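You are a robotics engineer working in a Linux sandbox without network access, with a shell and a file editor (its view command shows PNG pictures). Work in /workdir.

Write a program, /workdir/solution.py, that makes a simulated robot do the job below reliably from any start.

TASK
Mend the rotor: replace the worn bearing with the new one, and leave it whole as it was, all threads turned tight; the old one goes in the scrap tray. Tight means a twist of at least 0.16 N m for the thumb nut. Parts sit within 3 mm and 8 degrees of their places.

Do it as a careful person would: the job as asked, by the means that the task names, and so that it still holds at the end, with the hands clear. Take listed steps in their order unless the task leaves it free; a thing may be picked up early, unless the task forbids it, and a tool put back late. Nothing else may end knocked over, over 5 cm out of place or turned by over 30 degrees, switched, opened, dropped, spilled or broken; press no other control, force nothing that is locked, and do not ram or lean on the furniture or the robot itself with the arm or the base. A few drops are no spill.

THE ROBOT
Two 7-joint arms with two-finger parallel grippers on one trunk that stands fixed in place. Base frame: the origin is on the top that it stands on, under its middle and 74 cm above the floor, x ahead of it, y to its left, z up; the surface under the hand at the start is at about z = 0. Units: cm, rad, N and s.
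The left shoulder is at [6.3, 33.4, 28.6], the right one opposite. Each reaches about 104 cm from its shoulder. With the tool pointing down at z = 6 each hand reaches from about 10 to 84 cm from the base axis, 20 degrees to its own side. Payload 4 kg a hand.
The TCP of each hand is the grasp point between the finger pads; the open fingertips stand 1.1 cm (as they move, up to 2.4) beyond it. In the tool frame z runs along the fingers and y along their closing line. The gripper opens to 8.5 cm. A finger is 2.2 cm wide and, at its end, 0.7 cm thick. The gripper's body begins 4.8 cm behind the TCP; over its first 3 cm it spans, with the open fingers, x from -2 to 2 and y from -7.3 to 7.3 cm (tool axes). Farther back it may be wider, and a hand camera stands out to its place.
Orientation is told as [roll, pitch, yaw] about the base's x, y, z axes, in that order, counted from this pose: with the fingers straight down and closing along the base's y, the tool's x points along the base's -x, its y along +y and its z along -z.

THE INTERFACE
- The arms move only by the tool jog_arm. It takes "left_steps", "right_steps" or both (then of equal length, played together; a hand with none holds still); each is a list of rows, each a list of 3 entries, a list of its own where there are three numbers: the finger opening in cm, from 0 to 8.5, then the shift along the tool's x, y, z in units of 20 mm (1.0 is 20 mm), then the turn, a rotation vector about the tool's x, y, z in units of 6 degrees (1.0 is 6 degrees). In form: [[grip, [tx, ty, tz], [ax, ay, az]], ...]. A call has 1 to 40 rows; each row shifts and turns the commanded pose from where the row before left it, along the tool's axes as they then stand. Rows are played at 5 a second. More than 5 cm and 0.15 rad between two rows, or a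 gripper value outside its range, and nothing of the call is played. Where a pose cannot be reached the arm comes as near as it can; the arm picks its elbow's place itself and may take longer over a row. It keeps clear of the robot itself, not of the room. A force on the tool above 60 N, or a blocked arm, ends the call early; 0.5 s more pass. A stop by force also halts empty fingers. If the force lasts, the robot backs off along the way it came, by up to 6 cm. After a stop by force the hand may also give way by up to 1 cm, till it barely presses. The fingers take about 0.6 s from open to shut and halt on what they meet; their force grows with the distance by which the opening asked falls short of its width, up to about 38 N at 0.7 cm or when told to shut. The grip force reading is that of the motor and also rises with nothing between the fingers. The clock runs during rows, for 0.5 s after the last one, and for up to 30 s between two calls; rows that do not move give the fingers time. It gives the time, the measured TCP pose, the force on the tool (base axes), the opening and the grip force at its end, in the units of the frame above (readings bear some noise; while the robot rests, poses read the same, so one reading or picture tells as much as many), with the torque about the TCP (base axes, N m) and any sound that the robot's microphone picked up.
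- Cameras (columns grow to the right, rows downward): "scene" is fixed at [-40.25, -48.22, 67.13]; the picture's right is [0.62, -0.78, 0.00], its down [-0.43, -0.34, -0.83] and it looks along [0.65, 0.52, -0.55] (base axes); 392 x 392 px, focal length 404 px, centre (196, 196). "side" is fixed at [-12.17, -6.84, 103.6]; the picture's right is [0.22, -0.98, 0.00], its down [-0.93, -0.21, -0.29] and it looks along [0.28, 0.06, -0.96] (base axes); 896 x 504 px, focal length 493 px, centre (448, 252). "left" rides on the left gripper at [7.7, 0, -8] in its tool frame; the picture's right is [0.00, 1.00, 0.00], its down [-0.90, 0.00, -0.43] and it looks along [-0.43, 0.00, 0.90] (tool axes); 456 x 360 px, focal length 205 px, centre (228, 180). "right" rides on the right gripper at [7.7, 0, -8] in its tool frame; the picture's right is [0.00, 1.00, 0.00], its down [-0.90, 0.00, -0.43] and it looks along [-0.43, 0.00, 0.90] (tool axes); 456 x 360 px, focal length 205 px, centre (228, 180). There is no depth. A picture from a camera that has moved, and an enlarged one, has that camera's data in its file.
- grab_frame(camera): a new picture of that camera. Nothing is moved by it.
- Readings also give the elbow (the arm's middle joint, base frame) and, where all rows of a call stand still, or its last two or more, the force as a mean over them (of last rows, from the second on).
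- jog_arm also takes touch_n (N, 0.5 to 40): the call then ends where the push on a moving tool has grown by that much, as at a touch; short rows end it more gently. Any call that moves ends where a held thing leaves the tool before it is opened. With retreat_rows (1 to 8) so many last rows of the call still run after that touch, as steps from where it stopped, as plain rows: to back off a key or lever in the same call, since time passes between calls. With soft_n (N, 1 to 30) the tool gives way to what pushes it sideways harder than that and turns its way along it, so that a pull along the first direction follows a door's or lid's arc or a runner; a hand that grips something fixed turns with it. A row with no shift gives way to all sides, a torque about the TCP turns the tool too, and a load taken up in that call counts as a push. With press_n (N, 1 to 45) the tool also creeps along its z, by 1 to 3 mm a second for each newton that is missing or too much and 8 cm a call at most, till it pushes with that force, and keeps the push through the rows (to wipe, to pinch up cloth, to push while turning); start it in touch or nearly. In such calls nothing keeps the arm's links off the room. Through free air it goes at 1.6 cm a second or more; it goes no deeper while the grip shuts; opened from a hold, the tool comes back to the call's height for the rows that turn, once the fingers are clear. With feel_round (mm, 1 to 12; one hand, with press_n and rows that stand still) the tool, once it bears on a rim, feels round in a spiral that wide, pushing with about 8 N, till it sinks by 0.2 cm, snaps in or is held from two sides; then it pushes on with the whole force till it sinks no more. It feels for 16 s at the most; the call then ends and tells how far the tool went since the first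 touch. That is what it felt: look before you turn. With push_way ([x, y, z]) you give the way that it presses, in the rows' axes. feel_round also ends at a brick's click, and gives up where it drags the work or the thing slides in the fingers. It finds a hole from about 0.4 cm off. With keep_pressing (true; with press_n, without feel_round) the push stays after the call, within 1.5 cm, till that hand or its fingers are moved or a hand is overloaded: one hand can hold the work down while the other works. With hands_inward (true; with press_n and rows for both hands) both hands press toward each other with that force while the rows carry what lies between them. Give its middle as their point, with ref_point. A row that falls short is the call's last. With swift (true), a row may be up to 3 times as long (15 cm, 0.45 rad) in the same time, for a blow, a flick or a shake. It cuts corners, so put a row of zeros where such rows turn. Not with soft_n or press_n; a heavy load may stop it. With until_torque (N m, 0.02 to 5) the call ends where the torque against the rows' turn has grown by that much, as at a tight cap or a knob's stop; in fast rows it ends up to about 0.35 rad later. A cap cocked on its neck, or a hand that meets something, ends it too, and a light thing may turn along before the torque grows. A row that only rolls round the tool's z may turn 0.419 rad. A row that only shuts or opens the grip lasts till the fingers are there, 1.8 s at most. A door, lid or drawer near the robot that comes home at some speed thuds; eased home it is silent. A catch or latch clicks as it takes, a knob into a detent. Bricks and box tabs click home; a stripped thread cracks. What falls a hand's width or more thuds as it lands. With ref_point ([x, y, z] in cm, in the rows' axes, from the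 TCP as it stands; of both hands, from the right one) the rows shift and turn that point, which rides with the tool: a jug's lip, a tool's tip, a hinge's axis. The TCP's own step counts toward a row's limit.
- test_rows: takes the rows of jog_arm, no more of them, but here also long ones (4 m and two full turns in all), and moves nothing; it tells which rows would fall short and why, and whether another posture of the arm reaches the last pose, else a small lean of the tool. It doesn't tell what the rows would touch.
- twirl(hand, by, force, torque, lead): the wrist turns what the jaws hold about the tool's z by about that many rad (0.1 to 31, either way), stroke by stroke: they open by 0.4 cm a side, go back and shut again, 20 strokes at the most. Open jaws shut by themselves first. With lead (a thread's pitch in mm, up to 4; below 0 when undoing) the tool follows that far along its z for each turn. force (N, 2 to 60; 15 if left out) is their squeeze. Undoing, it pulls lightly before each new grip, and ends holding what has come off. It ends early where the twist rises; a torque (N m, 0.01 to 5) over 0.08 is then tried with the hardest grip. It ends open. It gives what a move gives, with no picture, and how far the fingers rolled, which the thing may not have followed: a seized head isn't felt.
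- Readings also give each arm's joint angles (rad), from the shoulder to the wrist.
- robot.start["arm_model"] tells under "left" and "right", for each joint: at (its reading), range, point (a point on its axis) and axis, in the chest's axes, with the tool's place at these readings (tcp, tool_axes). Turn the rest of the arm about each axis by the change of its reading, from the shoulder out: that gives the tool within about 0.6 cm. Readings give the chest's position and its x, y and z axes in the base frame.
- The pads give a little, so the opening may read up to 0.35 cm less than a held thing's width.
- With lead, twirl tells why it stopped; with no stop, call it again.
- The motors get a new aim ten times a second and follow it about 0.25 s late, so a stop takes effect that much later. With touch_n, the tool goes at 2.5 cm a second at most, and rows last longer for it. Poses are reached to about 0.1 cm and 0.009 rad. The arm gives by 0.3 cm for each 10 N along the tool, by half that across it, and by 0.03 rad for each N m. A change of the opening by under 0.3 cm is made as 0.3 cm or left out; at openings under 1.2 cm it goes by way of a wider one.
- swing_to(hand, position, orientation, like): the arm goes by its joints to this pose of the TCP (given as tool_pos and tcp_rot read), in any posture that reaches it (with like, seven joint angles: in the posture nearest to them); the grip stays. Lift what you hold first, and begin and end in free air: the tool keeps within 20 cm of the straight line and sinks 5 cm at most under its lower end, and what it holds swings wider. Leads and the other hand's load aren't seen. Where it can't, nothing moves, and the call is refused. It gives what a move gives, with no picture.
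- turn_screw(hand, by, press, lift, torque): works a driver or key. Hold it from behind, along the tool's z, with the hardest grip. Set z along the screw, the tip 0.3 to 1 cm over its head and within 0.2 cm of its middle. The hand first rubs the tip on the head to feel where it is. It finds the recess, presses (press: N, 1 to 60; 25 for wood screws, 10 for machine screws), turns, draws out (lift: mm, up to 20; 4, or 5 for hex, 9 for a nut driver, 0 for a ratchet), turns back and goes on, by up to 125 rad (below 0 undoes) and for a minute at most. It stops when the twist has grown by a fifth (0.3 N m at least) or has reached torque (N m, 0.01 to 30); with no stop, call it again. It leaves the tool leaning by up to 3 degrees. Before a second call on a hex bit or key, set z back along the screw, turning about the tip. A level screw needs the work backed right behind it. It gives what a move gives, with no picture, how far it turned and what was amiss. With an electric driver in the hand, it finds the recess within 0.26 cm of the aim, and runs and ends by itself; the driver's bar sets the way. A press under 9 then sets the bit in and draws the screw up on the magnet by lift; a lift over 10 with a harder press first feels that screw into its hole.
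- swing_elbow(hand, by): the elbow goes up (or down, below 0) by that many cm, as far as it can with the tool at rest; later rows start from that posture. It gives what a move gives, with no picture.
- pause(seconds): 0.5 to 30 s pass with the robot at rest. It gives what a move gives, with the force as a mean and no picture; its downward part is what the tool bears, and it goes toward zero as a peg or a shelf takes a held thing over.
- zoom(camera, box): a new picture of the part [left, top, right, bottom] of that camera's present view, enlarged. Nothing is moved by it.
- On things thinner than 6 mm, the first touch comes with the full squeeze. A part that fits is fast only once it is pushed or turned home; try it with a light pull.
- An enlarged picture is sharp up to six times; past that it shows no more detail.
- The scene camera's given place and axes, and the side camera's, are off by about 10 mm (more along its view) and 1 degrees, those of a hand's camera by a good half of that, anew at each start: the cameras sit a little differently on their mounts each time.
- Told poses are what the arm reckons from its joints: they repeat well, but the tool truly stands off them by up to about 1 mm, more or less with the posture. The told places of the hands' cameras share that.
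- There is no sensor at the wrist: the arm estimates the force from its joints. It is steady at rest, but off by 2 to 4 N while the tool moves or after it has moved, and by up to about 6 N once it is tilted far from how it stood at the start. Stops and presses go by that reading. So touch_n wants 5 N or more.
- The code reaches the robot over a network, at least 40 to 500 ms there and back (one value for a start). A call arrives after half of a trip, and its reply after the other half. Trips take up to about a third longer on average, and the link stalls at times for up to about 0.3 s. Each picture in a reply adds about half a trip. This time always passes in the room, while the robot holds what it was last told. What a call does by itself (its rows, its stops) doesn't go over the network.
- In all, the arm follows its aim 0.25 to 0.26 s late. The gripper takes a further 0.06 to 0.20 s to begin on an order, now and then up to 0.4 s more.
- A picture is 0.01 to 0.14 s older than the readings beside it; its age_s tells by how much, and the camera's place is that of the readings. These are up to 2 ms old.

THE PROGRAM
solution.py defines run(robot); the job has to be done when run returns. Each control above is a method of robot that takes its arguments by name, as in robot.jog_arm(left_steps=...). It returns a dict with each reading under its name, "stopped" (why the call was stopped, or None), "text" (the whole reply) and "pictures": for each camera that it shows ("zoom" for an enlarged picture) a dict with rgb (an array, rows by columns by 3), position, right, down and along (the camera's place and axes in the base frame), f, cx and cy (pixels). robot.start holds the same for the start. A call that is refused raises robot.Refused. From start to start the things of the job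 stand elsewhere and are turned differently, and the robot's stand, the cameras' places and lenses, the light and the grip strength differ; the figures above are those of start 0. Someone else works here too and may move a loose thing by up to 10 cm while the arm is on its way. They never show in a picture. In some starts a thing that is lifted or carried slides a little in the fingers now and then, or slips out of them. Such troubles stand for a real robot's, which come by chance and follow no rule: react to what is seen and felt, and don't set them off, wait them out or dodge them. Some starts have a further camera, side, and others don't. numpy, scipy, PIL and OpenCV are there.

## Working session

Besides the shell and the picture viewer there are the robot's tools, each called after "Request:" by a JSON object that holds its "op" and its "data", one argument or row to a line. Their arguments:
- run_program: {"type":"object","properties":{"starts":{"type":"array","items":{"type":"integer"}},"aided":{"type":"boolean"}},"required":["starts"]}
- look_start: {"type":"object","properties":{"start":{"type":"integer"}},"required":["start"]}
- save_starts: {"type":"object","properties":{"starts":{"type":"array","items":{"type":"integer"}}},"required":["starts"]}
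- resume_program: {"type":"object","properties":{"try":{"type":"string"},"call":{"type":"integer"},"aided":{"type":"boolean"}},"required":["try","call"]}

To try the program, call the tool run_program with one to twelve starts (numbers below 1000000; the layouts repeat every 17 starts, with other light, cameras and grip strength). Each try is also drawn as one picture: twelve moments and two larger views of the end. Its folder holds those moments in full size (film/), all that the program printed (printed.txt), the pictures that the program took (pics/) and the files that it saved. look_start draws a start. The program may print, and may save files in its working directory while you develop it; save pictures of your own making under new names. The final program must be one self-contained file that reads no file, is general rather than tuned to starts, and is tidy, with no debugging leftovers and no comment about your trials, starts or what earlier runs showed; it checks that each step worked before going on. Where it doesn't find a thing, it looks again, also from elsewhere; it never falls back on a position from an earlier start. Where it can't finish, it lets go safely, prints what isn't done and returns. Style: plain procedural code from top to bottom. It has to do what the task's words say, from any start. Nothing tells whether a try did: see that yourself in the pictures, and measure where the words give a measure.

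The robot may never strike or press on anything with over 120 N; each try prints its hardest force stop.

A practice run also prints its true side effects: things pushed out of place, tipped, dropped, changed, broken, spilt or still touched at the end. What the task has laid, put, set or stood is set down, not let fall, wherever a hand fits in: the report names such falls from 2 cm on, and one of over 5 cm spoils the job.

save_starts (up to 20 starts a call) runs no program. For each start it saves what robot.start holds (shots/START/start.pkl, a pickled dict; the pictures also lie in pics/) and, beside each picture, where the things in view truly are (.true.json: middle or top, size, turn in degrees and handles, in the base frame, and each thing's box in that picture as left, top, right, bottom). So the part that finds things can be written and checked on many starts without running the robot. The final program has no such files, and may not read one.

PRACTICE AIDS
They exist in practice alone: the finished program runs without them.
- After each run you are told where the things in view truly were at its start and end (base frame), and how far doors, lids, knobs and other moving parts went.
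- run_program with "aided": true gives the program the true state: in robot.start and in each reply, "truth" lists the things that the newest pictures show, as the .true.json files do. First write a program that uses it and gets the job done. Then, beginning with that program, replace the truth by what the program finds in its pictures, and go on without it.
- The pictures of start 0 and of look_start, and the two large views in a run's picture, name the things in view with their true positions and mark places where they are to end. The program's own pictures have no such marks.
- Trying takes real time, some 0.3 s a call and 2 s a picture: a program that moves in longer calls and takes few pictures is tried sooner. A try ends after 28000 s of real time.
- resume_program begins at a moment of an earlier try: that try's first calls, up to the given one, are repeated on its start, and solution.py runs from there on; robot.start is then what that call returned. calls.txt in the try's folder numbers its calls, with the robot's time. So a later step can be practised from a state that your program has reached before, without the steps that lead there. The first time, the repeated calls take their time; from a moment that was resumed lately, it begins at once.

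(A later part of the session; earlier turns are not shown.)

```bash
cd /workdir; sed -n 1,370p src/d_job.py
```

```text
# ---------------------------------------------------------------- finding things and planning

def best_spots(job, views, name):
    spots = [(doubt + (0 if job.spindle is None else np.linalg.norm(place - job.spindle) / 60), place)
             for view in views for doubt, place in colour_spots(job, view, name)]
    return [place for doubt, place in sorted(spots, key=lambda spot: spot[0]) if doubt < 1.9]


def search_views(job, middle):
    """Pictures from the fixed cameras, then from the hand at one point after another round the middle."""
    for camera in job.fixed_cameras:
        yield grab(job, camera)
    for aside in [np.zeros(3)] + [20 * heading(yaw) for yaw in (0, 60, 120, -60, -120)]:
        view = look_down(job, middle + aside, 34)
        if view:
            yield view


def find_rotor(job, views):
    spots = best_spots(job, views, NUT)
    if not spots:
        shift(job, max(38 - job.pos[2], 0) * UP)
        spots = next(filter(None, (best_spots(job, [view], NUT) for view in search_views(job, 20 * heading(0)))), None)
    if not spots:
        raise Stuck("the rotor's nut is nowhere to be seen")
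    job.spindle = at_height(spots[0], 0)


def hand_cost(job, hand):
    """How badly a hand gets at the spindle and at the things on the table."""
    trial = supposing(job, hand=hand)
    sites = [(2, name, job.spindle + PARTS[name].top * UP) for name in (NUT, WASH, WORN)]
    sites += [(1, NEW, guesses[0]) for guesses in job.first_guesses.values() if guesses]
    total = np.linalg.norm(job.spindle - job.bases[hand]) / 100
    for weight, name, face in sites:
        costs = np.min([hold.dislike + site_costs(trial, hold, face, ALL_YAWS, [ROTOR]) for hold in HOLDS[name]], 0)
        total += weight * (min(costs.min(), 20) + np.minimum(costs, 10).mean())
    return total


def fit_camera(job, sightings):
    """Fit the spindle's place and the way the hand's camera sits to the pixels at which the nut was seen."""
    def misses(x):
        job.mount_fault[job.hand] = x[:6]
        nut = np.append(x[6:], SPINDLE_TOP)
        seen = [(project(job, view, nut) - pixel) / view.f * np.linalg.norm(nut - view.origin) / 0.04
                for view, pixel in sightings]
        return np.concatenate(seen + [x[:3] / 0.6, x[3:6] / 0.01])

    fit = np.r_[np.zeros(6), job.spindle[:2]]
    for loss in ("soft_l1", "cauchy"):  # the second round disregards false sightings
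        fit = optimize.least_squares(misses, fit, loss=loss, f_scale=2).x
    job.mount_fault[job.hand], job.spindle = fit[:6], np.append(fit[6:], 0)


def sight_nut(job, sightings, search):
    face = at_height(job.spindle, SPINDLE_TOP)
    view = close_up(job, face, search + 2)
    face = find_face(job, view, NUT, face, search)
    if face is not None:
        sightings.append((view, project(job, view, face)))
        fit_camera(job, sightings)


def survey(job):
    """Look at the rotor from all round, first from high up, then from close by."""
    facing = azimuth(job.spindle - job.bases[job.hand])
    side = np.sign(reading(job, "joint angles")[6] * job.senses[job.hand]) or 1
    sectors = [facing + side * middle + np.array([0, -15, 15]) for middle in (120, 0, -120)]
    sightings = []
    job.opening = 6.0
    shift(job, max(36 - job.pos[2], 0) * UP)
    for yaws in sectors:
        view = look_down(job, job.spindle, 36, yaws, back=0)
        if view is None:
            continue
        job.overviews.append(view)
        spots = best_spots(job, [view], NUT)
        if spots and not sightings:
            job.spindle = at_height(spots[0], 0)
        sight_nut(job, sightings, 1.5)
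    if not sightings:
        raise Stuck("the nut isn't where it seemed to be")
    update_map(job)
    for yaws, along in zip(sectors[::-1], (4, -4, 0)):
        for hold in HOLDS[NUT]:
            face = at_height(job.spindle, SPINDLE_TOP)
            yaw = approach(job, hold, face + 3 * UP, np.r_[yaws, yaws[0] - 30, yaws[0] + 30], [ROTOR], 0)
            if yaw is not None:
                sight_nut(job, sightings, 1.0)
                if approach(job, hold, face + 0.4 * UP - along * heading(yaw), yaw, [ROTOR], 0) is not None:
                    sight_nut(job, sightings, 1.0)
                break
    if len(sightings) < 4:
        raise Stuck("the nut can't be seen from enough sides")
    for name in STACK + [WORN]:
        face = at_height(job.spindle, PARTS[name].top)
        yaw = arm_yaw(job, job.overviews, name, face) if PARTS[name].reach else 0
        job.places[name], job.seats[name] = SimpleNamespace(face=face, yaw=yaw), SimpleNamespace(face=face, yaw=yaw)
    job.seats[NEW] = job.seats[WORN]


def recognise(job, view, name, guess, search, yaw):
    """The place of a thing that lies within so many cm of the guess in a picture of the hand's camera, or None."""
    if name == TRAY:
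        return find_tray(job, view, guess)
    face = find_face(job, view, name, at_height(guess, PARTS[name].height), search)
    if face is None:
        return None
    return SimpleNamespace(face=face, yaw=arm_yaw(job, [view], name, face, yaw) if PARTS[name].reach else 0)


def locate(job, name, guesses, yaw=0):
    """Find a thing on the table: over each guess first, then wherever any camera shows it.

    The ends of a spray arm look alike; it is taken to point about as it last did. A part that was lost over the
    spindle and shows nowhere has slid down it.
    """
    def over(guess):
        for back, turns in ((3, ALL_YAWS), (7, ALL_YAWS[3:-2])):
            view = look_down(job, guess, back=back, yaws=yaw_and_tilt(job.axes)[0] + turns)
            place = view and recognise(job, view, name, guess, 13, yaw)
            if view and not job.held:
                job.overviews.append(view)
            if place:
                if name != TRAY and np.linalg.norm((place.face - job.spindle)[:2]) < 2.5:
                    place.face = job.seats[name].face
                job.places[name] = place
                return True
        return False

    job.places.pop(name, None)
    if any(over(guess) for guess in guesses[:2]):
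        return
    for view in search_views(job, guesses[0] if guesses else job.spindle):
        if name == TRAY or PARTS[name].colour:
            hints = best_spots(job, [view], name)
        else:
            place = view.camera == job.hand and recognise(job, view, name, job.pos, 22, yaw)
            hints = [place.face] if place else []
        if any(over(hint) for hint in hints[:1]):
            return
    if name == TRAY or not guesses or np.linalg.norm((guesses[0] - job.spindle)[:2]) > 3:
        raise OutOfReach(f"the {name} is nowhere to be seen")
    job.places[name] = SimpleNamespace(face=job.seats[name].face, yaw=yaw)


def yaws_for(hold, place):
    return np.array([place.yaw + hold.skew]) if PARTS[hold.name].reach else ALL_YAWS


def tray_place(job):
    return SimpleNamespace(face=at_height(job.places[TRAY].face, TRAY_FLOOR + PARTS[WORN].height), yaw=0)


def hold_cost(job, hold, place, skip):
    return hold.dislike + site_costs(job, hold, place.face, yaws_for(hold, place), skip).min()


def choose_hold(job, name, place, skip):
    """The best way to hold a part at that place, with a strong liking for the way that is in use."""
    liked = job.held or job.holds.get(name)
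    holds = sorted(HOLDS[name], key=lambda hold: hold_cost(job, hold, place, skip) - DETOUR * (hold is liked))
    for attempt, hold in enumerate(holds[:1] + holds):
        if attempt == 1:
            look_down(job, place.face, 28)
        if approach(job, hold, place.face, yaws_for(hold, place), skip) is not None:
            return hold
    raise OutOfReach(f"the hand can't get at the {name}")


def choose_strokes(job):
    """The way to hold the nut and the range of yaws through which the hand can turn it."""
    face, best = job.seats[NUT].face, (0, None)
    for hold in HOLDS[NUT]:
        yaws = azimuth(job.spindle - job.bases[job.hand]) + np.arange(-180, 181, 10)
        costs = site_costs(job, hold, face, yaws, [ROTOR])
        runs, count = ndimage.label(costs < 6)
        if not count:
            continue
        run = yaws[runs == np.bincount(runs[runs > 0]).argmax()]
        run = run[max(len(run) - 23, 0) // 2:][:23]
        middle = approach(job, hold, face, run[len(run) // 4:len(run) - len(run) // 4:2], [ROTOR])
        if middle is None:
            continue
        pos, axes = hold_pose(hold, face, middle)
        route = find_route(job, at_height(pos, TRAVEL_HEIGHT), axes)[::-4][::-1] + [(pos, axes)]
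        ends = []
        for end in (run[0], run[-1]):
            while abs(end - middle) > 5 and not in_reach(
                    job, route + [hold_pose(hold, face, yaw) for yaw in np.linspace(middle, end, 12)]):
                end -= 10 * np.sign(end - middle)
            ends.append(end)
        merit = ends[1] - ends[0] - 15 * hold.dislike
        if merit > best[0]:
            best = merit, (hold, ends)
        if merit >= 150:
            break
    if not best[1]:
        raise Stuck("the hand has no room to turn the nut")
    job.holds[NUT], job.stroke = best[1]


def feel_table(job, point):
    """Touch down with the shut fingers; tells whether the table reaches the point, or None if the hand doesn't."""
    place = SimpleNamespace(face=at_height(point, PARTS[RING].height))
    job.opening = 0
    for hold in HOLDS[RING][:2]:
        if hold_cost(job, hold, place, STACK) < 8 and approach(job, hold, place.face, ALL_YAWS, STACK, 2.0) is not None:
            found = lower(job, hold_pose(hold, place.face, 0)[0][2] + 0.03) > -0.35
            rise(job)
            return found
    return None


def rate_spots(job, name, holds):
    """Places and yaws for a part on bare table, and how bad each is for the room around it and for these holds."""
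    part, spheres, later = PARTS[name], part_spheres(name, 0), supposing(job, reserved=job.spots)
    faces = level_grid(at_height(job.spindle, part.height), 40, 2).reshape(-1, 3)
    faces = faces[map_value(job, job.bare_room, faces) > part.radius + 1]
    yaws = ALL_YAWS if part.reach else np.zeros(1)
    faces, yaws = np.repeat(faces, len(yaws), 0), np.tile(yaws, len(faces))
    outline = faces[:, None] + heading(yaws)[:, None] * spheres[:, :1]
    room = np.minimum(gaps(later, outline, [name], from_above=True), map_value(job, job.bare_room, outline) + 1.5)
    room = (np.minimum(room, np.linalg.norm(outline - job.spindle, axis=-1) - 7) - spheres[:, 3]).min(1)
    faces, yaws, room = faces[room > 2.2], yaws[room > 2.2], room[room > 2.2]
    leeway = gaps(supposing(job, places=job.seats), faces, [], from_above=True)
    costs = np.maximum(5 - room, 0) ** 2 / 3 + np.maximum(13 - leeway, 0) / 2
    costs += np.linalg.norm(faces - job.spindle, axis=1) / 12 + abs(wrapped(yaws - job.seats[name].yaw)) / 75
    costs += sum(np.maximum(20 - np.linalg.norm(faces - base, axis=1), 0) / 2 for base in job.bases.values())
    swept = np.linspace(job.bases[job.hand], np.linspace(job.spindle, faces, 8), 8) + 48 * UP
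    costs += np.maximum(8 - mast_gaps(swept).min((0, 1)), 0)
    for hold in holds:
        skews = [hold.skew] if part.reach else ALL_YAWS[::3]
        costs += np.min([site_costs(later, hold, faces, yaws + skew, [name], loaded=True) for skew in skews], 0)
    return faces, yaws, costs


def can_bring(job, hold, spot):
    return approach(supposing(job, held=hold), hold, spot.face, yaws_for(hold, spot), [hold.name]) is not None


def choose_spot(job, *holds):
    """Set aside a piece of table where a part can be held in these ways; tells whether there is one.

    Where the table's edge isn't known, an empty hand feels for it.
    """
    name = holds[0].name
    faces, yaws, costs = rate_spots(job, name, holds)
    for _ in range(30):
        outside, outward = beyond(job.table, faces)
        outside += PARTS[name].radius + 0.5
        totals = costs + np.where(outside > 0, UNFIT if job.held else 1 + outside / 6, 0)
        for edge, direction in job.edges:
            totals += UNFIT * (outside > 0) * ((faces - edge) @ direction > 0.3 * np.linalg.norm(faces - edge, axis=1))
        if not len(totals) or totals.min() >= UNFIT:
            break
        best = totals.argmin()
        spot, direction = SimpleNamespace(face=faces[best], yaw=yaws[best]), np.append(outward[best], 0)
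        point = spot.face + direction * (PARTS[name].radius + 4.5)
        if not job.held:
            approach(job, holds[0], job.seats[name].face, yaws_for(holds[0], job.seats[name]), [ROTOR], 99)
        reachable = all(can_bring(job, hold, spot) for hold in holds)
        if reachable and outside[best] <= 0:
            job.spots[name] = spot
            return True
        found = feel_table(job, point) if reachable else None
        near = np.linalg.norm(faces - spot.face, axis=1) < 5
        if not reachable:
            costs[near & (abs(wrapped(yaws - spot.yaw)) < 40)] = UNFIT
        elif found is None:
            costs[near & (outside > 0)] = UNFIT
        elif found:
            job.table += list(point - 2 * direction + heading(ALL_YAWS[::6]))
        else:
            job.edges.append((spot.face - 2 * direction, direction))
    return False


def plan(job):
    for name in (NEW, TRAY):
        locate(job, name, best_spots(job, job.overviews, name) or job.first_guesses[name])
    update_map(job)
    feet = [(np.zeros(3), 5), (job.spindle, 4), (job.places[NEW].face, 2), (job.places[TRAY].face, 3.5)]
    for middle, radius in feet + [(base, 4.5) for base in job.bases.values()]:
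        job.table += list(middle + radius * heading(ALL_YAWS[::3]))
    for name in (WASH, RINSE, RING, SPACER, WORN, NEW):
        job.holds[name] = choose_hold(job, name, job.seats[name], [ROTOR])
    for name in (WASH, RINSE):
        hold, seat = job.holds[name], job.seats[name]
        yaws = seat.yaw + np.array([0, -3, 3])  # an arm that touches the robot goes back on a little clear of it
        seat.yaw = yaws[(site_costs(job, hold, seat.face, yaws + hold.skew, [ROTOR], loaded=True) >= UNFIT).argmin()]
    choose_strokes(job)
    for name in (WASH, RINSE, NUT, RING, SPACER):
        if not choose_spot(job, job.holds[name]):
            raise Stuck(f"there is no room to lay down the {name}")


# ---------------------------------------------------------------- handling the parts

def grip(job, hold):
    """Shut the fingers; tells whether they have the part between them."""
    set_fingers(job, 0)
    if abs(reading(job, "width") - hold.width) < 0.4:
        job.held = hold
    else:
        set_fingers(job, hold.width + FINGER_GAP)
    return bool(job.held)


def let_go(job):
    """Open the fingers where the part rests, and note its place."""
    hold, job.held = job.held, None
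    place = SimpleNamespace(face=job.pos + job.axes @ hold.offset, yaw=yaw_and_tilt(job.axes)[0] - hold.skew)
    if not on_spindle(job, place):
        place.face[2] = PARTS[hold.name].height
    elif hold.name != NUT:
        place.face = job.seats[hold.name].face
    job.places[hold.name] = place
    set_fingers(job, hold.width + FINGER_GAP)


def draw_off(job):
    """Draw the held part up off the spindle; tells whether it is clear.

    An arm that is held beside its hub may sag in the fingers until it jams. Then the hand leans to level it.
    """
    hold = job.held
    for _ in range(3):
        if rise(job, touch_n=12):
            return True
        yaw, tilt = yaw_and_tilt(job.axes)
        axes = attitude(yaw, tilt - 4 * np.sign(hold.along))
        move(job, [(job.pos + (job.axes - axes) @ hold.offset, axes)], turn=0.03)
    return rise(job, touch_n=20)


def reach_for(job, hold, yaw):
    """From just over a part, have a close look, go down and shut the fingers; tells whether they have it."""
    name, part, place = hold.name, PARTS[hold.name], job.places[hold.name]
    face = job.seats[name].face
    if not on_spindle(job, place):
        face = find_face(job, close_up(job, place.face, part.radius + 1.5), name, place.face, 1.5)
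        if face is None:
            return False
        face[2] = max(face[2], part.height)
    if part.reach:
        yaw = arm_yaw(job, [grab(job)], name, face, place.yaw, 12) + hold.skew
    pos, axes = hold_pose(hold, face, yaw)
    move(job, [(pos + 2.6 * UP, axes)])
    move(job, [(pos, axes)], step=0.5, touch_n=9)
    return job.pos[2] < pos[2] + 0.4 and grip(job, hold)


def pick(job, name):
    """Grip a part and lift it clear. If it isn't there it is looked for, and a hold that fails is liked less."""
    place = job.places[name]
    mounted = on_spindle(job, place)
    skip = [ROTOR if mounted else name]
    hold = choose_hold(job, name, place, skip)
    job.opening = hold.width + FINGER_GAP
    yaw = approach(job, hold, place.face, yaws_for(hold, place), skip, 3.2)
    if yaw is not None:
        if not reach_for(job, hold, yaw):
            return locate(job, name, [place.face], place.yaw)
        height = job.pos[2]
        if draw_off(job) if mounted else rise(job):
            return
        lower(job, height)
        let_go(job)
```

```bash
cd /workdir; sed -n 371,700p src/d_job.py; cat dev/tail.py
```

```text
    hold.dislike += DETOUR / 2 + 1


def take(job, name):
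    """Get a part into the hand from the spindle or the table."""
    if name not in job.places:
        locate(job, name, [])
    for _ in range(6):
        if name != NUT or not on_spindle(job, job.places[NUT]):
            pick(job, name)
        elif not undo_nut(job):
            locate(job, NUT, [job.spindle])
        if job.held:
            del job.places[name]
            return
    raise OutOfReach(f"the {name} can't be gripped")


def set_down(job, place, skip):
    """Set the held part down at a place; tells whether it came to rest there."""
    hold = job.held
    yaw = approach(job, hold, place.face, yaws_for(hold, place), skip, 3.3)
    if yaw is None or not -0.5 < lower(job, hold_pose(hold, place.face, yaw)[0][2]) < PARTS[hold.name].bite:
        return False
    let_go(job)
    rise(job)
    return True


def lay_aside(job):
    """Lay the held part on the table, if possible where it can be taken in the way that is needed next."""
    name = job.held.name
    regrip = job.held is not job.holds[name]
    if regrip:
        job.spots.pop(name, None)
    for _ in range(4):
        found = name in job.spots or regrip and choose_spot(job, job.held, job.holds[name])
        if not (found or choose_spot(job, job.held)):
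            break
        if set_down(job, job.spots[name], [name]):
            return True
        taken = job.spots.pop(name).face
        grid = level_grid(job.spindle, MAP_HALF, MAP_STEP)
        job.bare_room = np.minimum(job.bare_room, np.maximum(np.linalg.norm(grid - taken, axis=-1) - 6, 0))
    raise Stuck(f"the {name} can't be laid down")


def scrap(job):
    """Lay the held bearing in the tray; tells whether it is seen to lie there."""
    locate(job, TRAY, [job.places[TRAY].face])
    job.holds[WORN] = choose_hold(job, WORN, tray_place(job), [])
    if job.held is not job.holds[WORN] or not set_down(job, tray_place(job), []):
        return False
    laid = job.places[WORN].face
    locate(job, TRAY, [laid])
    tray = job.places[TRAY]
    face = find_face(job, job.overviews[-1], WORN, tray_place(job).face, 5)
    if face is not None and (abs((face - tray.face) @ heading(tray.yaw + np.array([0, 90])).T) < TRAY_HALF - 1.5).all():
        return True
    locate(job, WORN, [laid])
    return False


def centre_over_spindle(job, yaws):
    """Bring the held part over the spindle by sight; tells whether it still sits in the fingers as it should."""
    hold = job.held
    if hold is not job.holds[hold.name] or approach(job, hold, job.seats[hold.name].face, yaws, [ROTOR], 99) is None:
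        return False
    expected = job.pos + job.axes @ hold.offset
    face = find_face(job, close_up(job, expected, PARTS[hold.name].radius + 1), hold.name, expected, 1.0)
    if face is None or np.linalg.norm(face - expected) > 0.3:
        return False
    goal = at_height(job.spindle, SPINDLE_TOP + PARTS[hold.name].height + 0.8)
    return shift(job, goal - (face + expected) / 2, step=2.0)


def slide_on(job, face, slack):
    """Slide the held part down the spindle, feeling round if it is held up; tells whether its top got to face."""
    height = hold_pose(job.held, face, 0)[0][2]
    short = lower(job, height)
    if short > slack:
        shift(job, 0, press_n=8, feel_round=3, push_way=(-UP @ job.axes).tolist())
        read_pose(job)
        short = lower(job, height)
    return -0.5 < short < slack


def mount(job):
    """Put the held part on its seat; tells whether it sits right. A hold that keeps failing is given up."""
    hold, name, seat = job.held, job.held.name, job.seats[job.held.name]
    job.holds[name] = choose_hold(job, name, seat, [ROTOR])
    if not (centre_over_spindle(job, yaws_for(hold, seat)) and slide_on(job, seat.face, 0.6)):
        hold.dislike += DETOUR / 2 + 1
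        job.holds[name] = choose_hold(job, name, seat, [ROTOR])
        return False
    let_go(job)
    if not rise(job):
        return False
    if PARTS[name].reach:
        job.places[name].yaw = arm_yaw(job, [grab(job)], name, seat.face, seat.yaw, 20)
        return abs(job.places[name].yaw - seat.yaw) < 3.2
    return True


def find_again(job):
    """Look for the part that has slipped from the fingers, unless it must have slid back down the spindle."""
    name, yaw = job.held.name, yaw_and_tilt(job.axes)[0] - job.held.skew
    print(f"The {name} has slipped from the fingers.")
    last = SimpleNamespace(face=job.pos + job.axes @ job.held.offset, yaw=yaw)
    job.held = None
    set_fingers(job, 6.0)
    if on_spindle(job, last) and last.face[2] < SPINDLE_TOP + PARTS[name].height + 1:
        job.places[name] = SimpleNamespace(face=job.seats[name].face, yaw=yaw)
    else:
        locate(job, name, [last.face], yaw)


def carry(job, name, deliver):
    """Take a part and deliver it. After a slip it is looked for, after a miss laid down, and then taken anew."""
    for _ in range(8):
        try:
            take(job, name)
            if deliver(job):
                return
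            if job.held:
                lay_aside(job)
        except Slipped:
            find_again(job)
    raise Stuck(f"the {name} didn't get to its place")


def fitted(job):
    """The parts that are on the spindle above the bearing, from the top down."""
    return [name for name in STACK if name in job.places and on_spindle(job, job.places[name])]


def carry_anyhow(job, name, deliver):
    """Carry a part. If it has got under the spray arms, take them off for as long as it takes to fetch it."""
    try:
        if deliver is not lay_aside or name in fitted(job):
            carry(job, name, deliver)
    except OutOfReach:
        others = fitted(job)
        if job.held or name in others or not others:
            raise
        for other in others + [name]:
            carry(job, other, lay_aside)
        if deliver is not lay_aside:
            for other in others[::-1]:
                carry(job, other, mount)
            carry(job, name, deliver)


# ---------------------------------------------------------------- the nut

def turn_hand(job, face, start, end, **guards):
    """Turn the hand about the spindle between two yaws; a held nut follows its thread. Tells the yaw reached."""
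    hold = job.holds[NUT]
    lead = PITCH / 360 if job.held else 0
    yaws = np.linspace(start, end, int(abs(end - start) / (8 if hold.tilt else 14)) + 2)
    poses = [hold_pose(hold, face + UP * lead * (yaw - start), yaw) for yaw in yaws]
    if not move(job, poses, turn=0.145 if hold.tilt else 0.4, **guards):
        end = (start + end) / 2 + wrapped(yaw_and_tilt(job.axes)[0] - (start + end) / 2)
    face += UP * lead * (end - start)
    return end


def nut_is_free(job):
    """Pull lightly at the held nut."""
    pos, before = job.pos, reading(job, "contact_force")[2]
    shift(job, 0.35 * UP, still=2)
    free = reading(job, "contact_force")[2] > min(before, 0) - 5
    free = free and shift(job, 0.8 * UP, step=0.3, touch_n=10)
    if not free:
        move(job, [(pos, job.axes)])
    return free


def undo_nut(job):
    """Turn the nut off stroke by stroke and keep hold of it; tells whether the fingers found it."""
    hold, (first, last) = job.holds[NUT], job.stroke
    face = job.seats[NUT].face + UP * PITCH * job.nut_turns
    job.opening = hold.width + FINGER_GAP
    if approach(job, hold, face, (first + last) / 2, [ROTOR], 2.0) is None:
        raise Stuck("the hand can't get at the nut")
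    turn_hand(job, face + 2 * UP, (first + last) / 2, first)
    move(job, [hold_pose(hold, face, first)], step=0.5, touch_n=9)
    while job.nut_turns < 10:
        if not grip(job, hold):
            return False
        yaw = turn_hand(job, face, first, last)
        job.nut_turns += (yaw - first) / 360
        if nut_is_free(job):
            return True
        let_go(job)
        turn_hand(job, face, yaw, first)
    raise Stuck("the nut doesn't come off")


def start_nut(job):
    """Set the held nut on the spindle and turn it until the thread has caught; tells whether it has."""
    hold, (first, last) = job.held, job.stroke
    if not centre_over_spindle(job, last):
        return False
    for _ in range(1 + int(720 / (last - first))):
        if not slide_on(job, job.seats[NUT].face + UP * PITCH * job.nut_turns, 0.35):
            return False
        shift(job, -0.2 * UP)
        yaw = turn_hand(job, job.pos + job.axes @ hold.offset, last, first, until_torque=0.5)
        shift(job, 0.2 * UP)
        if not nut_is_free(job):
            let_go(job)
            return True
        turn_hand(job, job.pos + job.axes @ hold.offset, yaw, last)
    return False


def tighten_nut(job):
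    """Run the nut down, then nip it up until it is felt to bear a firm twist.

    The torque reading shifts whenever the arm moves, so it takes several nips to be sure.
    """
    hold, (first, last) = job.holds[NUT], job.stroke
    face = at_height(job.spindle, job.places[NUT].face[2])
    yaw = (first + last) / 2 + wrapped(yaw_and_tilt(job.axes)[0] - (first + last) / 2)
    turns, nips, firmness = 0, 0, 0
    while turns < job.nut_turns + 2:
        if yaw < first + 8:
            yaw = turn_hand(job, face, yaw, last)
        if not grip(job, hold):
            raise Stuck("the nut can't be gripped")
        goal = yaw - 8 if nips else first
        guards = {} if nips else {"until_torque": float(np.clip(reading(job, "grasp_force") / 100, 0.22, 0.35))}
        reached = turn_hand(job, face, yaw, goal, still=2, **guards)
        face[2] = max(face[2], SPINDLE_TOP)
        turns, yaw, twist = turns + (yaw - reached) / 360, reached, reading(job, "moment")[2]
        let_go(job)
        twist -= reading(job, "moment")[2]
        firmness = max(firmness + twist - 0.12, 0)
        if firmness > 0.8:
            return
        nips = 4 if twist > 0.18 or reached != goal else max(nips - 1, 0)
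    raise Stuck("the nut isn't felt to be tight")


def check_rotor(job):
    """Look whether the nut is down where it was and both arms point as they did."""
    face = job.seats[NUT].face
    view = look_down(job, job.spindle, 24, back=-4)
    if view:
        seen = find_face(job, close_up(job, face, 3), NUT, face, 1.0)
        if seen is None or np.linalg.norm(seen - face) > 0.2:
            raise Stuck("the nut isn't seen down on its seat")
        for name in (RINSE, WASH):
            seat = job.seats[name]
            if abs(arm_yaw(job, [view], name, seat.face, seat.yaw, 20) - seat.yaw) > 7:
                raise Stuck(f"the {name} doesn't point as it did")


# ---------------------------------------------------------------- the job

def new_job(robot):
    start = robot.start
    job = SimpleNamespace(robot=robot, reply=start, hand="right", held=None, bumps=0, bases={}, senses={}, parked={},
                          lenses={}, white={}, mount_fault={}, overviews=[], big_room=None, bare_room=None, table=[],
                          indoors=[], edges=[], spindle=None, places={}, seats={}, spots={}, reserved={}, holds={},
                          stroke=None, nut_turns=0.0)
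    job.fixed_cameras = [camera for camera in ("scene", "side") if camera in start["pictures"]]
    for hand in ("left", "right"):
        use_hand(job, hand)
        model, lens = start["arm_model"][hand], make_view(job, start["pictures"][hand], hand)
        job.bases[hand] = at_height(np.add(model["point"][0], start["chest position"]), 0)
        job.senses[hand] = np.sign(model["axis"][0][2])
        lens.origin, lens.axes = job.axes.T @ (lens.origin - job.pos), job.axes.T @ lens.axes
        job.lenses[hand] = lens
        for point in (job.bases[hand], reading(job, "elbow"), job.pos):
            job.indoors += list(point + 5 * heading(ALL_YAWS[::3]))
    job.indoors += [MAST_HEAD] + [np.array(start["pictures"][camera]["position"]) for camera in job.fixed_cameras]
    return job


def get_ready(job):
    views = [make_view(job, picture, camera) for camera, picture in job.robot.start["pictures"].items()]
    find_rotor(job, views)
    job.first_guesses = {name: best_spots(job, views, name) for name in (NEW, TRAY)}
    for hand in sorted(job.bases, key=lambda hand: hand_cost(job, hand)):
        change_hands(job, hand)
        try:
            survey(job)
            return plan(job)
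        except Stuck as trouble:
            print(f"With the {hand} hand {trouble}.")
            job.spots.clear()
            job.holds.clear()
    raise Stuck("neither hand can do the job")


def give_up(job):
    """Lay down what is in the hand, if there is room for it, and draw the hand back."""
    job.bumps = min(job.bumps, 3)
    try:
        if job.held:
            lay_aside(job)
    except Slipped:
        job.held = None
    except Stuck:
        print(f"The {job.held.name} stays in the hand.")
    with suppress(Stuck, Slipped):
        rise(job)


def run(robot):
    job = new_job(robot)
    steps = [("find the things and plan", get_ready)]
    steps += [(f"take off the {name}", carry_anyhow, name, lay_aside) for name in STACK]
    steps += [(f"put the {WORN} in the {TRAY}", carry, WORN, scrap)]
    steps += [(f"fit the {name}", carry_anyhow, name, mount) for name in [NEW] + STACK[:0:-1]]
    steps += [("start the thumb nut", carry_anyhow, NUT, start_nut), ("tighten the thumb nut", tighten_nut),
              ("check the rotor", check_rotor)]
    for index, (_, action, *details) in enumerate(steps):
        try:
            action(job, *details)
        except (Stuck, Slipped, robot.Refused) as trouble:
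            print(f"Stopped: {str(trouble) or 'a part has slipped'}.")
            print("Not done:", "; ".join(step[0] for step in steps[index:]) + ".")
            give_up(job)
            return
    print("The rotor is mended and the worn bearing lies in the scrap tray.")


# ======== DEV ONLY ========
import time as _t, pickle as _pk, traceback as _tb
np.set_printoptions(precision=2, suppress=True, linewidth=200)
_S = SimpleNamespace(depth=0, truth={}, t0=_t.time(), n=0, job=None, clock=0)
_F = open('log.txt', 'w')
def _log(*a): print(f'{_S.clock:6.1f} #{_S.n:<4d}' + '  ' * _S.depth, *a, flush=True, file=_F)
def _short(v):
    if isinstance(v, SimpleNamespace):
        if hasattr(v, 'rgb'): return f'<view {v.camera}>'
        if hasattr(v, 'skew'): return f'<hold {v.name} t{v.tilt} a{v.along} s{v.skew}>'
        if hasattr(v, 'face'): return f'<place {v.face} {v.yaw:.1f}>'
    if isinstance(v, np.ndarray) and v.size > 6: return f'<{v.shape}>'
    if isinstance(v, list) and v and isinstance(v[0], tuple): return f'[{len(v)}]'
    if isinstance(v, list): return '[' + ','.join(_short(x) for x in v[:3]) + ']'
    if isinstance(v, tuple): return '(' + ','.join(_short(x) for x in v[:3]) + ')'
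    if isinstance(v, float): return f'{v:.2f}'
    if callable(v): return v.__name__
    return str(v)
def _true(name):
    t = _S.truth.get(name)
    return '' if not t else f"TRUE {t.get('centre', t.get('top'))} yaw {t['yaw']} tilt {t.get('tilt')}"
def _wrap(name, enter=False, extra=None):
    f = globals()[name]
    def g(job, *a, **k):
        _S.job = job
        txt = name + '(' + ', '.join(_short(x) for x in a) + ''.join(f', {x}={_short(y)}' for x, y in k.items()) + ')'
        if enter: _log(txt)
        _S.depth += 1
        try: r = f(job, *a, **k)
        finally: _S.depth -= 1
        if not enter or extra or r is not None: _log(('  end ' + name if enter else txt), '->', _short(r), extra(job, r, *a) if extra else '')
        return r
    g.__name__ = name; globals()[name] = g
def _state(job, *a):
    return f"p={reading(job,'tool_pos')} F={reading(job,'contact_force')} M={reading(job,'moment')} w={reading(job,'width')} g={reading(job,'grasp_force')} " + (_true(job.held.name) if job.held else '')
def _fit(j, s):
    nut = at_height(j.spindle, SPINDLE_TOP)
    return f'S={j.spindle[:2]} ' + ' '.join(str(np.round(100 * (back_project(j, v, p, SPINDLE_TOP) - nut)[:2]).astype(int)) for v, p in s) if len(s) > 7 else ''
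def _dump(job, *a):
    d = {k: v for k, v in vars(job).items() if k not in ('robot', 'reply')}
    d['reply'] = {k: v for k, v in job.reply.items() if k != 'pictures'}; d['truth'] = _S.truth
    _pk.dump(d, open('job.pkl', 'wb')); return ''
for _n in 'carry take pick locate find_again undo_nut start_nut tighten_nut check_rotor stand_aside scrap lay_aside mount'.split(): _wrap(_n, True)
_wrap('survey', True, lambda j, r: f"S={j.spindle} {_true(NUT)} fault={j.mount_fault[j.hand]*[1,1,1,100,100,100]} rinse {j.seats[RINSE].yaw} {_true(RINSE)} wash {j.seats[WASH].yaw} {_true(WASH)}" + _dump(j))
_wrap('update_map', False, _dump); _wrap('slide_on', True); _wrap('centre_over_spindle', False, _state); _wrap('plan', True, _dump)
_wrap('hand_cost'); _wrap('change_hands', True); _wrap('choose_hold'); _wrap('fit_camera', False, lambda j, r, s: _fit(j, s)); _wrap('feel_table'); _wrap('nut_is_free', False, _state)
_wrap('choose_strokes', False, lambda j, r: f'{_short(j.holds[NUT])} {np.array(j.stroke)}')
_wrap('choose_spot', False, lambda j, r, h, *a: _short(j.spots.get(h.name)))
_wrap('find_face', False, lambda j, r, v, n, *a: _true(n)); _wrap('arm_yaw', False, lambda j, r, v, n, *a: _true(n))
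_wrap('find_tray', False, lambda j, r, *a: _true(TRAY))
_wrap('lower', False, _state); _wrap('grip', False, _state); _wrap('turn_hand', False, lambda j, r, *a: (_state(j) if j.held else '') + (f" q={reading(j,'joint angles')}" if j.holds[NUT].tilt else ''))
_wrap('let_go', False, lambda j, r: f"Mz={reading(j,'moment')[2]} " + ' '.join(f'{n}: {_true(n)}' for n, p in list(j.places.items())[-1:]))
_wrap('approach', False, lambda j, r, *a: f"q={reading(j,'joint angles')}")
class _Robot:
    def __init__(s, robot): s._r = robot; s.start = robot.start; s.Refused = robot.Refused; s._note(robot.start)
    def _note(s, r):
        _S.clock = r.get('clock', _S.clock)
        for t in r.get('truth', []) or []: _S.truth[t['name']] = t
    def __getattr__(s, name):
        def call(**k):
            try: r = getattr(s._r, name)(**k)
            except s.Refused as e: _log('   REFUSED', name, str(e)[:200]); raise
            _S.n += 1; s._note(r)
            ex = [l[:170] for l in r['text'].split('\n') if l and not l.startswith(('left_', 'right_', 'chest', 'clock', 'right joints', 'left joints', 'truth'))]
            if name == 'test_rows':
                if 'every row is in reach' not in r['text']: _log('   test:', r['text'][r['text'].find('('):][:110].replace('\n', ' '))
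            elif name == 'swing_to':
                j = _S.job; h = j.hand
                _log('   elbow', j.reply[h + '_elbow'], '->', r[h + '_elbow'], 'dp', np.subtract(r[h + '_tool_pos'], j.pos), 'dt', round(r['clock'] - j.reply['clock'], 1), np.array(j.reply[h + '_joint angles']), np.array(r[h + '_joint angles']), ex[:1])
            elif name in ('jog_arm', 'swing_to'):
                ex = [l for l in ex if 'as much as was asked' not in l and not l.startswith(('hardest press', 'stops so far'))]
                if ex: _log('   !!', name, ex)
            return r
        return call
_run = run
def run(robot):
    try: _run(_Robot(robot))
    except Exception: print(_tb.format_exc())
    _log('END real', round(_t.time() - _S.t0), 'cpu', round(_t.process_time()))
    for n in list(PARTS) + [TRAY]: _log(n, _true(n))
```

```bash
cd /workdir; cat dev/mk.sh; cat dev/p_risk.py; ls dev; sed -n 1,140p dev/mock.py
```

```text
#!/bin/bash
# mk.sh RUN...   (PATCH=file to inject)
cd /workdir; one(){ r=$1; mkdir -p runs/mock_${r#*_}; o=$(python3 dev/mock.py $r $PATCH 2>&1 | cut -c1-260); echo "== $r
$o
$(grep "choose_spot\|feel_t\|choose_str" runs/mock_${r#*_}/log.txt | cut -c14-190 | sed 's/(\([a-z ]*\).*) ->/(\1)/; s/choose_//; s/None//; s/<place//; s/spot//' | tr -s ' '| tr '\n' ';')
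$(grep "choose_hold" runs/mock_${r#*_}/log.txt | sed 's/.*-> <hold//' | awk '!s[$0]++' | grep -v "t0 a0" | tr -d '\n') $(grep END runs/mock_${r#*_}/log.txt)"; }
export -f one; printf '%s\n' "$@" | xargs -P2 -I{} bash -c 'one {}'
_tr=m.travel; RISK=[]
def travel(j,route):
    if j.bare_room is not None:
        P=np.array([j.pos]+[p for p,a in route]); A=np.array([j.axes]+[a for p,a in route])
        sp=m.hand_spheres(j.held.width if j.held else 5.5)
        if j.held:
            ld=m.part_spheres(j.held.name,-j.held.skew); ld[:,:3]=j.held.offset+ld[:,:3]@m.attitude(0,j.held.tilt); sp=np.vstack([sp,ld])
        pts=P[:,None]+sp[:,:3]@A.transpose(0,2,1)
        room=(m.gaps(j,pts,[])-sp[:,3]).min(1)
        big=np.where(pts[...,2]-sp[:,3]<29,m.map_value(j,j.big_room,pts)-sp[:,3],99).min(1)
        if room.min()<2 or big.min()<2: print('  risk t=%d'%rob.r['clock'],j.held and j.held.name,len(route),'room %.1f %.1f %.1f'%(room[0],room.min(),room[-1]),'big %.1f %.1f %.1f'%(big[0],big.min(),big[-1]),P[-1].round())
    return _tr(j,route)
m.travel=travel
__pycache__
cal_ld.py
ds008.py
ed.py
ik.py
ld.py
lg.sh
lib0.py
mk.sh
mkds.py
mkres.py
mock.py
ov.py
p_risk.py
probe008.py
show.py
showmap.py
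spots.py
src_013
src_014
src_015
src_016
src_016a
src_017
src_019
src_024
src_025
stop_plan.py
t1.py
t2.py
t3.py
tail.py
x_drop.py
x_exp.py
x_job.py
"""Runs the program against a fake robot (kinematics only) with the pictures of an earlier run."""
import sys, pickle, glob, os; sys.path.insert(0,'/workdir'); os.makedirs('/workdir/runs/mock_'+sys.argv[1].split('_')[1],exist_ok=True); os.chdir('/workdir/runs/mock_'+sys.argv[1].split('_')[1])
import numpy as np
from types import SimpleNamespace
from scipy.spatial.transform import Rotation
import solution as m
run=sys.argv[1]; n=int(run.split('start')[1]); n=n if os.path.exists(f'/workdir/shots/{n}') else n%17
old=SimpleNamespace(**pickle.load(open(glob.glob(f'/workdir/runs/{run}')[0]+'/job.pkl','rb')))
st=pickle.load(open(f'/workdir/shots/{n}/start.pkl','rb'))
stat=SimpleNamespace(out=(-99,0),swings=0,flip=0,limit=0,stray=0,swdev=0,rej=0,n=0,room=(9,0),mast=(99,0))
FREE=[True]
class R:
    class Refused(Exception): pass
    def __init__(s):
        s.start=st; s.r={k:v for k,v in st.items()}; s.r['stopped']=None; s.r['text']=''; s.r['clock']=0; s.turn=0; s.w=8.5
    def pose(s,h): return np.array(s.r[h+'_tool_pos'],float), Rotation.from_euler('xyz',s.r[h+'_tcp_rot']).as_matrix()@m.attitude(180)
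    def put(s,h,p,A,q):
        j=m._S.job; s.r=dict(s.r); s.r[h+'_tool_pos']=p.tolist(); s.r[h+'_tcp_rot']=Rotation.from_matrix(A@m.attitude(180).T).as_euler('xyz').tolist()
        s.r[h+'_joint angles']=list(q); s.r[h+'_elbow']=m.arm_at(j,q)[0][3].round(1).tolist()
    def play(s,h,rows,real):
        p,A=s.pose(h); j=m.supposing(m._S.job,hand=h); q=np.array(s.r[h+'_joint angles']); rg=np.array(st['arm_model'][h]['range']); bad=False
        for g,t,a in rows:
            k=int(max(np.linalg.norm(t)*2/4,np.linalg.norm(a)*6/10))+1; p0,A0=p,A
            for f in np.arange(1,k+1)/k:
                p=p0+A0@np.array(t)*2*f; A=A0@Rotation.from_rotvec(np.radians(np.array(a)*6*f)).as_matrix()
                q=m.solve_joints(j,q,p,A,FREE[0]); bad|=bool(((q<rg[:,0]-0.05)|(q>rg[:,1]+0.05)).any()); q=np.clip(q,rg[:,0]-.3,rg[:,1]+.3)
                if real and j.bare_room is not None:
                    P=m.arm_at(j,q)[0]; o=m.beyond(j.indoors+j.table,P[[3,5]])[0].max()+5
                    if o>stat.out[0]: stat.out=(round(o,1),round(s.r['clock']),P[[3,5],:2].round().tolist())
                    if p[2]>19.2 and j.hand==h:
                        sp=m.hand_spheres(5)
                        if j.held:
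                            ld=m.part_spheres(j.held.name,-j.held.skew); ld[:,:3]=j.held.offset+ld[:,:3]@m.attitude(0,j.held.tilt); sp=np.vstack([sp,ld])
                        rm=(m.gaps(j,p+sp[:,:3]@A.T,[])-sp[:,3]).min()
                        if rm<stat.room[0]: stat.room=(round(rm,1),round(s.r['clock']))
                        rm=m.mast_gaps(np.vstack([np.linspace(P[1],P[3],9),np.linspace(P[3],P[5],9)])).min()
                        if rm<stat.mast[0]: stat.mast=(round(rm,1),round(s.r['clock']))
                    stat.stray=max(stat.stray,round(m.elbow_stray(j,q))); stat.flip+=q[5]<0; q[5]<0 and m._log('FLIP',p,m.yaw_and_tilt(A),q); stat.n+=1
        return p,A,q,bad
    def jog_arm(s,left_steps=None,right_steps=None,**k):
        h='left' if left_steps else 'right'; s.r=dict(s.r,stopped=None)
        rows=left_steps or right_steps; assert len(rows)<=40
        for g,t,a in rows:
            assert np.linalg.norm(t)*2<=5 and 0<=g<=8.5
            assert np.radians(np.linalg.norm(a)*6)<=(0.15 if np.hypot(*a[:2])>1e-3 else 0.419),a
        p,A,q,bad=s.play(h,rows,True); stat.limit+=bad
        if bad: m._log('LIMIT',q)
        if k.get('touch_n')==5 and (p-old.spindle)@m.heading({3:225,12:135,6:0,9:0,16:0}.get(n%17,180))<17.8: p[2]+=0.6; s.r['stopped']='touch'
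        s.put(h,p,A,q); s.r[h+'_width']=g if g else s.w; s.r['clock']+=0.5+0.2*len(rows)
        s.r[h+'_moment']=[0,0,0.3 if g==0 else 0]; s.r[h+'_grasp_force']=30
        return s.r
    def test_rows(s,left_steps=None,right_steps=None):
        bad=s.play('left' if left_steps else 'right',left_steps or right_steps,False)[3]; stat.rej+=bad
        return {'text':'(joint at its end)' if bad else 'every row is in reach'}
    def swing_to(s,hand,position,orientation,like):
        j=m._S.job; p,A=np.array(position),Rotation.from_euler('xyz',orientation).as_matrix()@m.attitude(180); q=np.array(like); q0=np.array(s.r[hand+'_joint angles']); rg=np.array(st['arm_model'][hand]['range'])
        for _ in range(3): q=m.solve_joints(j,q,p,A)
        if ((q<rg[:,0])|(q>rg[:,1])).any(): m._log('SWING OUT OF RANGE',q0,q); raise s.Refused('range')
        if j.bare_room is not None: stat.swdev=max(stat.swdev,round(np.linalg.norm(m.arm_at(j,(q+q0)/2)[0][7]-p),1))
        P=np.array([m.arm_at(j,q0+(q-q0)*f)[0][7] for f in np.linspace(0,1,9)])-p
        if j.bare_room is not None and np.linalg.norm(P,axis=1).max()>2.5: m._log('DEV',P[np.linalg.norm(P,axis=1).argmax()].round(1),'dip',P[:,2].min().round(1),'at',p.round(),j.held and j.held.name,q0,q)
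        stat.swings+=1; s.put(hand,p,A,q); s.r['clock']+=2; return s.r
    def grab_frame(s,camera): return {'pictures':st['pictures'],'text':''}
    def zoom(s,camera,box): return {'pictures':{'zoom':st['pictures'][camera]},'text':''}
rob=R()
_g=m.grip
def grip(job,hold): rob.w=hold.width; return _g(job,hold)
m.grip=grip
m.find_face=lambda job,view,name,guess,search: guess
m.arm_yaw=lambda job,views,name,face,guess=None,span=0: old.seats[name].yaw if guess is None else guess
m.find_tray=lambda job,view,guess: old.places[m.TRAY]
def sight(job,s,search): s.append(0); job.spindle=old.spindle
m.sight_nut=sight
_u=m.update_map
def um(job):
    t=m.supposing(job,overviews=old.overviews,mount_fault=old.mount_fault); _u(t); job.big_room,job.bare_room=t.big_room,t.bare_room; job.mount_fault=old.mount_fault; m._dump(t)
m.update_map=um
_b=m.best_spots
m.best_spots=lambda job,views,name: [m.at_height(old.places[name].face,1.2)] if name!=m.NUT else [old.spindle]
cnt=[0]
def free(job): cnt[0]+=1; return cnt[0]==10
m.nut_is_free=free
_hc=m.hand_cost
m.hand_cost=lambda job,hand: _hc(job,hand)-1000*(hand==old.hand)
_pl=m.plan
def pl(job):
    _pl(job); os.system('cp job.pkl plan.pkl')
m.plan=pl
if len(sys.argv)>2: exec(open(sys.argv[2]).read())
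m.run(rob)
m._dump(m._S.job)
print(str(vars(stat)).replace('np.float64','').replace('np.int64',''))
```

```bash
cd /workdir; grep -n "blocked" -B14 -A12 runs/025_start131/log.txt | cut -c1-260 | head -80; grep -n "choose_spot\|feel_table\|choose_hold" runs/025_start131/log.txt | head -30 | cut -c1-220
```

```text
209- 336.1 #274      approach(<hold thumb nut t0 a0 s0>, [17.44 19.84  1.7 ], <(24,)>, [thumb nut], 3.30) -> 195.00 q=[ 1.4   0.81  0.07  1.48 -0.07  0.85  2.11]
210- 340.0 #276      lower(2.62) -> -0.01 p=[17.42 19.9   2.61] F=[-2.3  0.9  0.4] M=[-0.34 -0.07  0.1 ] w=3.32 g=29.8 
211- 341.0 #277      let_go() -> None Mz=0.09 thumb nut: 
212- 342.9 #278      end lay_aside -> True 
213- 342.9 #278  carry(rinse arm, lay_aside)
214- 342.9 #278    take(rinse arm)
215- 342.9 #278      pick(rinse arm)
216- 342.9 #279          approach(<hold rinse arm t0 a0 s180>, [ 3.44 17.84 12.1 ], [227.5], [rotor]) -> 227.50 q=[ 1.4   0.63  0.09  1.33 -0.06  1.19  2.1 ]
217- 342.9 #279        choose_hold(rinse arm, <place [ 3.44 17.84 12.1 ] 47.5>, [rotor]) -> <hold rinse arm t0 a0 s180> 
218- 345.5 #282        approach(<hold rinse arm t0 a0 s180>, [ 3.44 17.84 12.1 ], [227.5], [rotor], 3.20) -> 227.50 q=[ 1.59  0.6  -0.05  1.51  0.03  1.02  2.32]
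219- 345.5 #283        arm_yaw([<view right>], rinse arm, [ 3.44 17.84 12.1 ], 47.50, 12) -> 46.00 
220- 349.8 #286        grip(<hold rinse arm t0 a0 s180>) -> True p=[ 3.4  17.82 12.84] F=[-3.   0.6  1.9] M=[-0.41 -0.3   0.04] w=3.4 g=30.0 
221- 353.3 #287    lay_aside()
222- 361.6 #291           elbow [5.6, -8.1, 62.5] -> [13.89, -11.31, 63.7] dp [-0.   -0.   -0.03] dt 2.4 [ 1.61  0.62  0.59  1.44 -0.36  1.19  0.41] [ 1.25  0.58 -0.02  1.43  0.01  1.13  0.11] []
223: 366.9 #293           !! jog_arm ['stopped in row 8 (right hand): the arm was blocked; the commanded pose is now the measured one']
224- 382.8 #304      approach(<hold rinse arm t0 a0 s180>, [19.44 33.84  2.  ], [300.], [rinse arm], 3.30) -> 300.00 q=[ 1.49  1.15  0.38  0.74 -0.36  1.3  -2.27]
225- 385.9 #306      lower(2.77) -> 1.58 p=[19.46 33.93  4.35] F=[-1.6  2.5 -1.7] M=[-0.66 -0.08  0.06] w=3.4 g=30.0 
226- 388.4 #307        approach(<hold rinse arm t0 a0 s180>, [-24.56 -10.16   2.  ], [240.], [rinse arm]) -> None q=[ 1.45  1.06  0.39  0.48 -0.34  1.63 -2.33]
227- 391.0 #308             !! jog_arm ['right hand out of reach, approached as far as the arm can: row 3 (row 3: joint 4 at its end (1 is at the shoulder); short by 0.6 cm and 0.0 rad)']
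228- 391.0 #309        approach(<hold rinse arm t0 a0 s180>, [-24.56 -10.16   2.  ], [435.], [rinse arm]) -> 435.00 q=[ 1.38  1.16  0.4   0.04 -0.39  1.95 -2.41]
229- 391.0 #309      choose_spot(<hold rinse arm t0 a0 s180>) -> True <place [-24.56 -10.16   2.  ] 255.0>
230- 392.5 #310           !! jog_arm ['right hand out of reach, approached as far as the arm can: row 1 (row 1: joint 4 at its end (1 is at the shoulder); short by 1.1 cm and 0.0 rad)']
231- 402.1 #315           elbow [5.01, -43.51, 69.29] -> [10.0, -41.31, 69.58] dp [-0.01  0.01 -0.05] dt 2.0 [ 1.42 -0.25 -0.46  2.36 -0.13  1.   -0.48] [ 1.96 -0.22 -0.05  2.37 -0.02  0.99 -0.68] ['stops so far: 1']
232- 405.4 #317      approach(<hold rinse arm t0 a0 s180>, [-24.56 -10.16   2.  ], [435.], [rinse arm], 3.30) -> 435.00 q=[ 2.28  0.59 -0.29  2.05  0.33  0.55 -1.51]
233- 410.1 #320      lower(2.77) -> 0.36 p=[-24.44  -9.97   3.13] F=[-2.6  1.8  1. ] M=[-0.34 -0.27  0.02] w=3.32 g=29.6 
234- 411.0 #321      let_go() -> None Mz=0.01 rinse arm: 
235- 412.8 #322      end lay_aside -> True 
42:  67.6 #63     choose_hold(wash arm, <place [ 3.44 17.84  7.3 ] 46.0>, [rotor]) -> <hold wash arm t0 a3.8 s0> 
44:  67.6 #64     choose_hold(rinse arm, <place [ 3.44 17.84 12.1 ] 47.5>, [rotor]) -> <hold rinse arm t0 a0 s180> 
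46:  67.6 #65     choose_hold(slide ring, <place [ 3.44 17.84 10.1 ] 0.0>, [rotor]) -> <hold slide ring t0 a0 s0> 
48:  67.6 #66     choose_hold(spacer, <place [ 3.44 17.84  9.3 ] 0.0>, [rotor]) -> <hold spacer t0 a0 s0> 
50:  67.6 #67     choose_hold(worn bearing, <place [ 3.44 17.84  4.7 ] 0.0>, [rotor]) -> <hold worn bearing t-30 a0 s0> 
52:  67.6 #68     choose_hold(new bearing, <place [ 3.44 17.84  4.7 ] 0.0>, [rotor]) -> <hold new bearing t-30 a0 s0> 
58:  74.3 #77     choose_spot(<hold wash arm t0 a3.8 s0>) -> True <place [23.44 15.84  2.6 ] 30.0>
64:  86.7 #87     choose_spot(<hold rinse arm t0 a0 s180>) -> True <place [19.44 33.84  2.  ] 120.0>
67:  90.2 #91     choose_spot(<hold thumb nut t0 a0 s0>) -> True <place [17.44 19.84  1.7 ] 0.0>
70:  92.5 #95       feel_table([47.52 23.53  0.8 ]) -> None 
113: 138.1 #151      feel_table([-38.94  -3.42   0.8 ]) -> True 
116: 153.9 #161    choose_spot(<hold slide ring t0 a0 s0>) -> True <place [-32.56  -2.16   0.8 ] 0.0>
119: 160.3 #165      feel_table([46.91 23.76  2.  ]) -> None 
126: 168.0 #174    choose_spot(<hold spacer t0 a0 s0>) -> True <place [-6.56 23.84  2.  ] 0.0>
217: 342.9 #279        choose_hold(rinse arm, <place [ 3.44 17.84 12.1 ] 47.5>, [rotor]) -> <hold rinse arm t0 a0 s180> 
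229: 391.0 #309      choose_spot(<hold rinse arm t0 a0 s180>) -> True <place [-24.56 -10.16   2.  ] 255.0>
241: 422.3 #328        choose_hold(slide ring, <place [ 3.44 17.84 10.1 ] 0.0>, [rotor]) -> <hold slide ring t0 a0 s0> 
254: 458.3 #349        choose_hold(spacer, <place [ 3.44 17.84  9.3 ] 0.0>, [rotor]) -> <hold spacer t0 a0 s0> 
266: 481.2 #365        choose_hold(wash arm, <place [ 3.44 17.84  7.3 ] 46.0>, [rotor]) -> <hold wash arm t0 a3.8 s0> 
279: 506.5 #382        choose_hold(worn bearing, <place [ 3.44 17.84  4.7 ] 0.0>, [rotor]) -> <hold worn bearing t-30 a0 s0> 
288: 533.6 #399      choose_hold(worn bearing, <place [31.95 32.54  1.6 ] 0.0>, []) -> <hold worn bearing t-30 a0 s0> 
300: 545.6 #411        choose_hold(new bearing, <place [ 3.58 -8.26  1.2 ] 0.0>, [new bearing]) -> <hold new bearing t0 a0 s0> 
306: 559.4 #421      choose_hold(new bearing, <place [ 3.44 17.84  4.7 ] 0.0>, [rotor]) -> <hold new bearing t-30 a0 s0> 
309: 559.4 #422      choose_hold(new bearing, <place [ 3.44 17.84  4.7 ] 0.0>, [rotor]) -> <hold new bearing t-30 a0 s0> 
314: 559.4 #424      choose_spot(<hold new bearing t0 a0 s0>, <hold new bearing t-30 a0 s0>) -> True <place [23.44 23.84  1.2 ] 0.0>
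322: 573.9 #433        choose_hold(new bearing, <place [23.49 24.01  1.2 ] -30.3>, [new bearing]) -> <hold new bearing t-30 a0 s0> 
328: 584.9 #442      choose_hold(new bearing, <place [ 3.44 17.84  4.7 ] 0.0>, [rotor]) -> <hold new bearing t-30 a0 s0> 
343: 606.6 #455        choose_hold(wash arm, <place [23.33 15.83  2.6 ] 30.2>, [wash arm]) -> <hold wash arm t0 a3.8 s0> 
351: 623.1 #468      choose_hold(wash arm, <place [ 3.44 17.84  7.3 ] 46.0>, [rotor]) -> <hold wash arm t0 a3.8 s0> 
365: 636.7 #479        choose_hold(spacer, <place [-6.52 23.84  2.  ] 89.9>, [spacer]) -> <hold spacer t0 a0 s0> 
```

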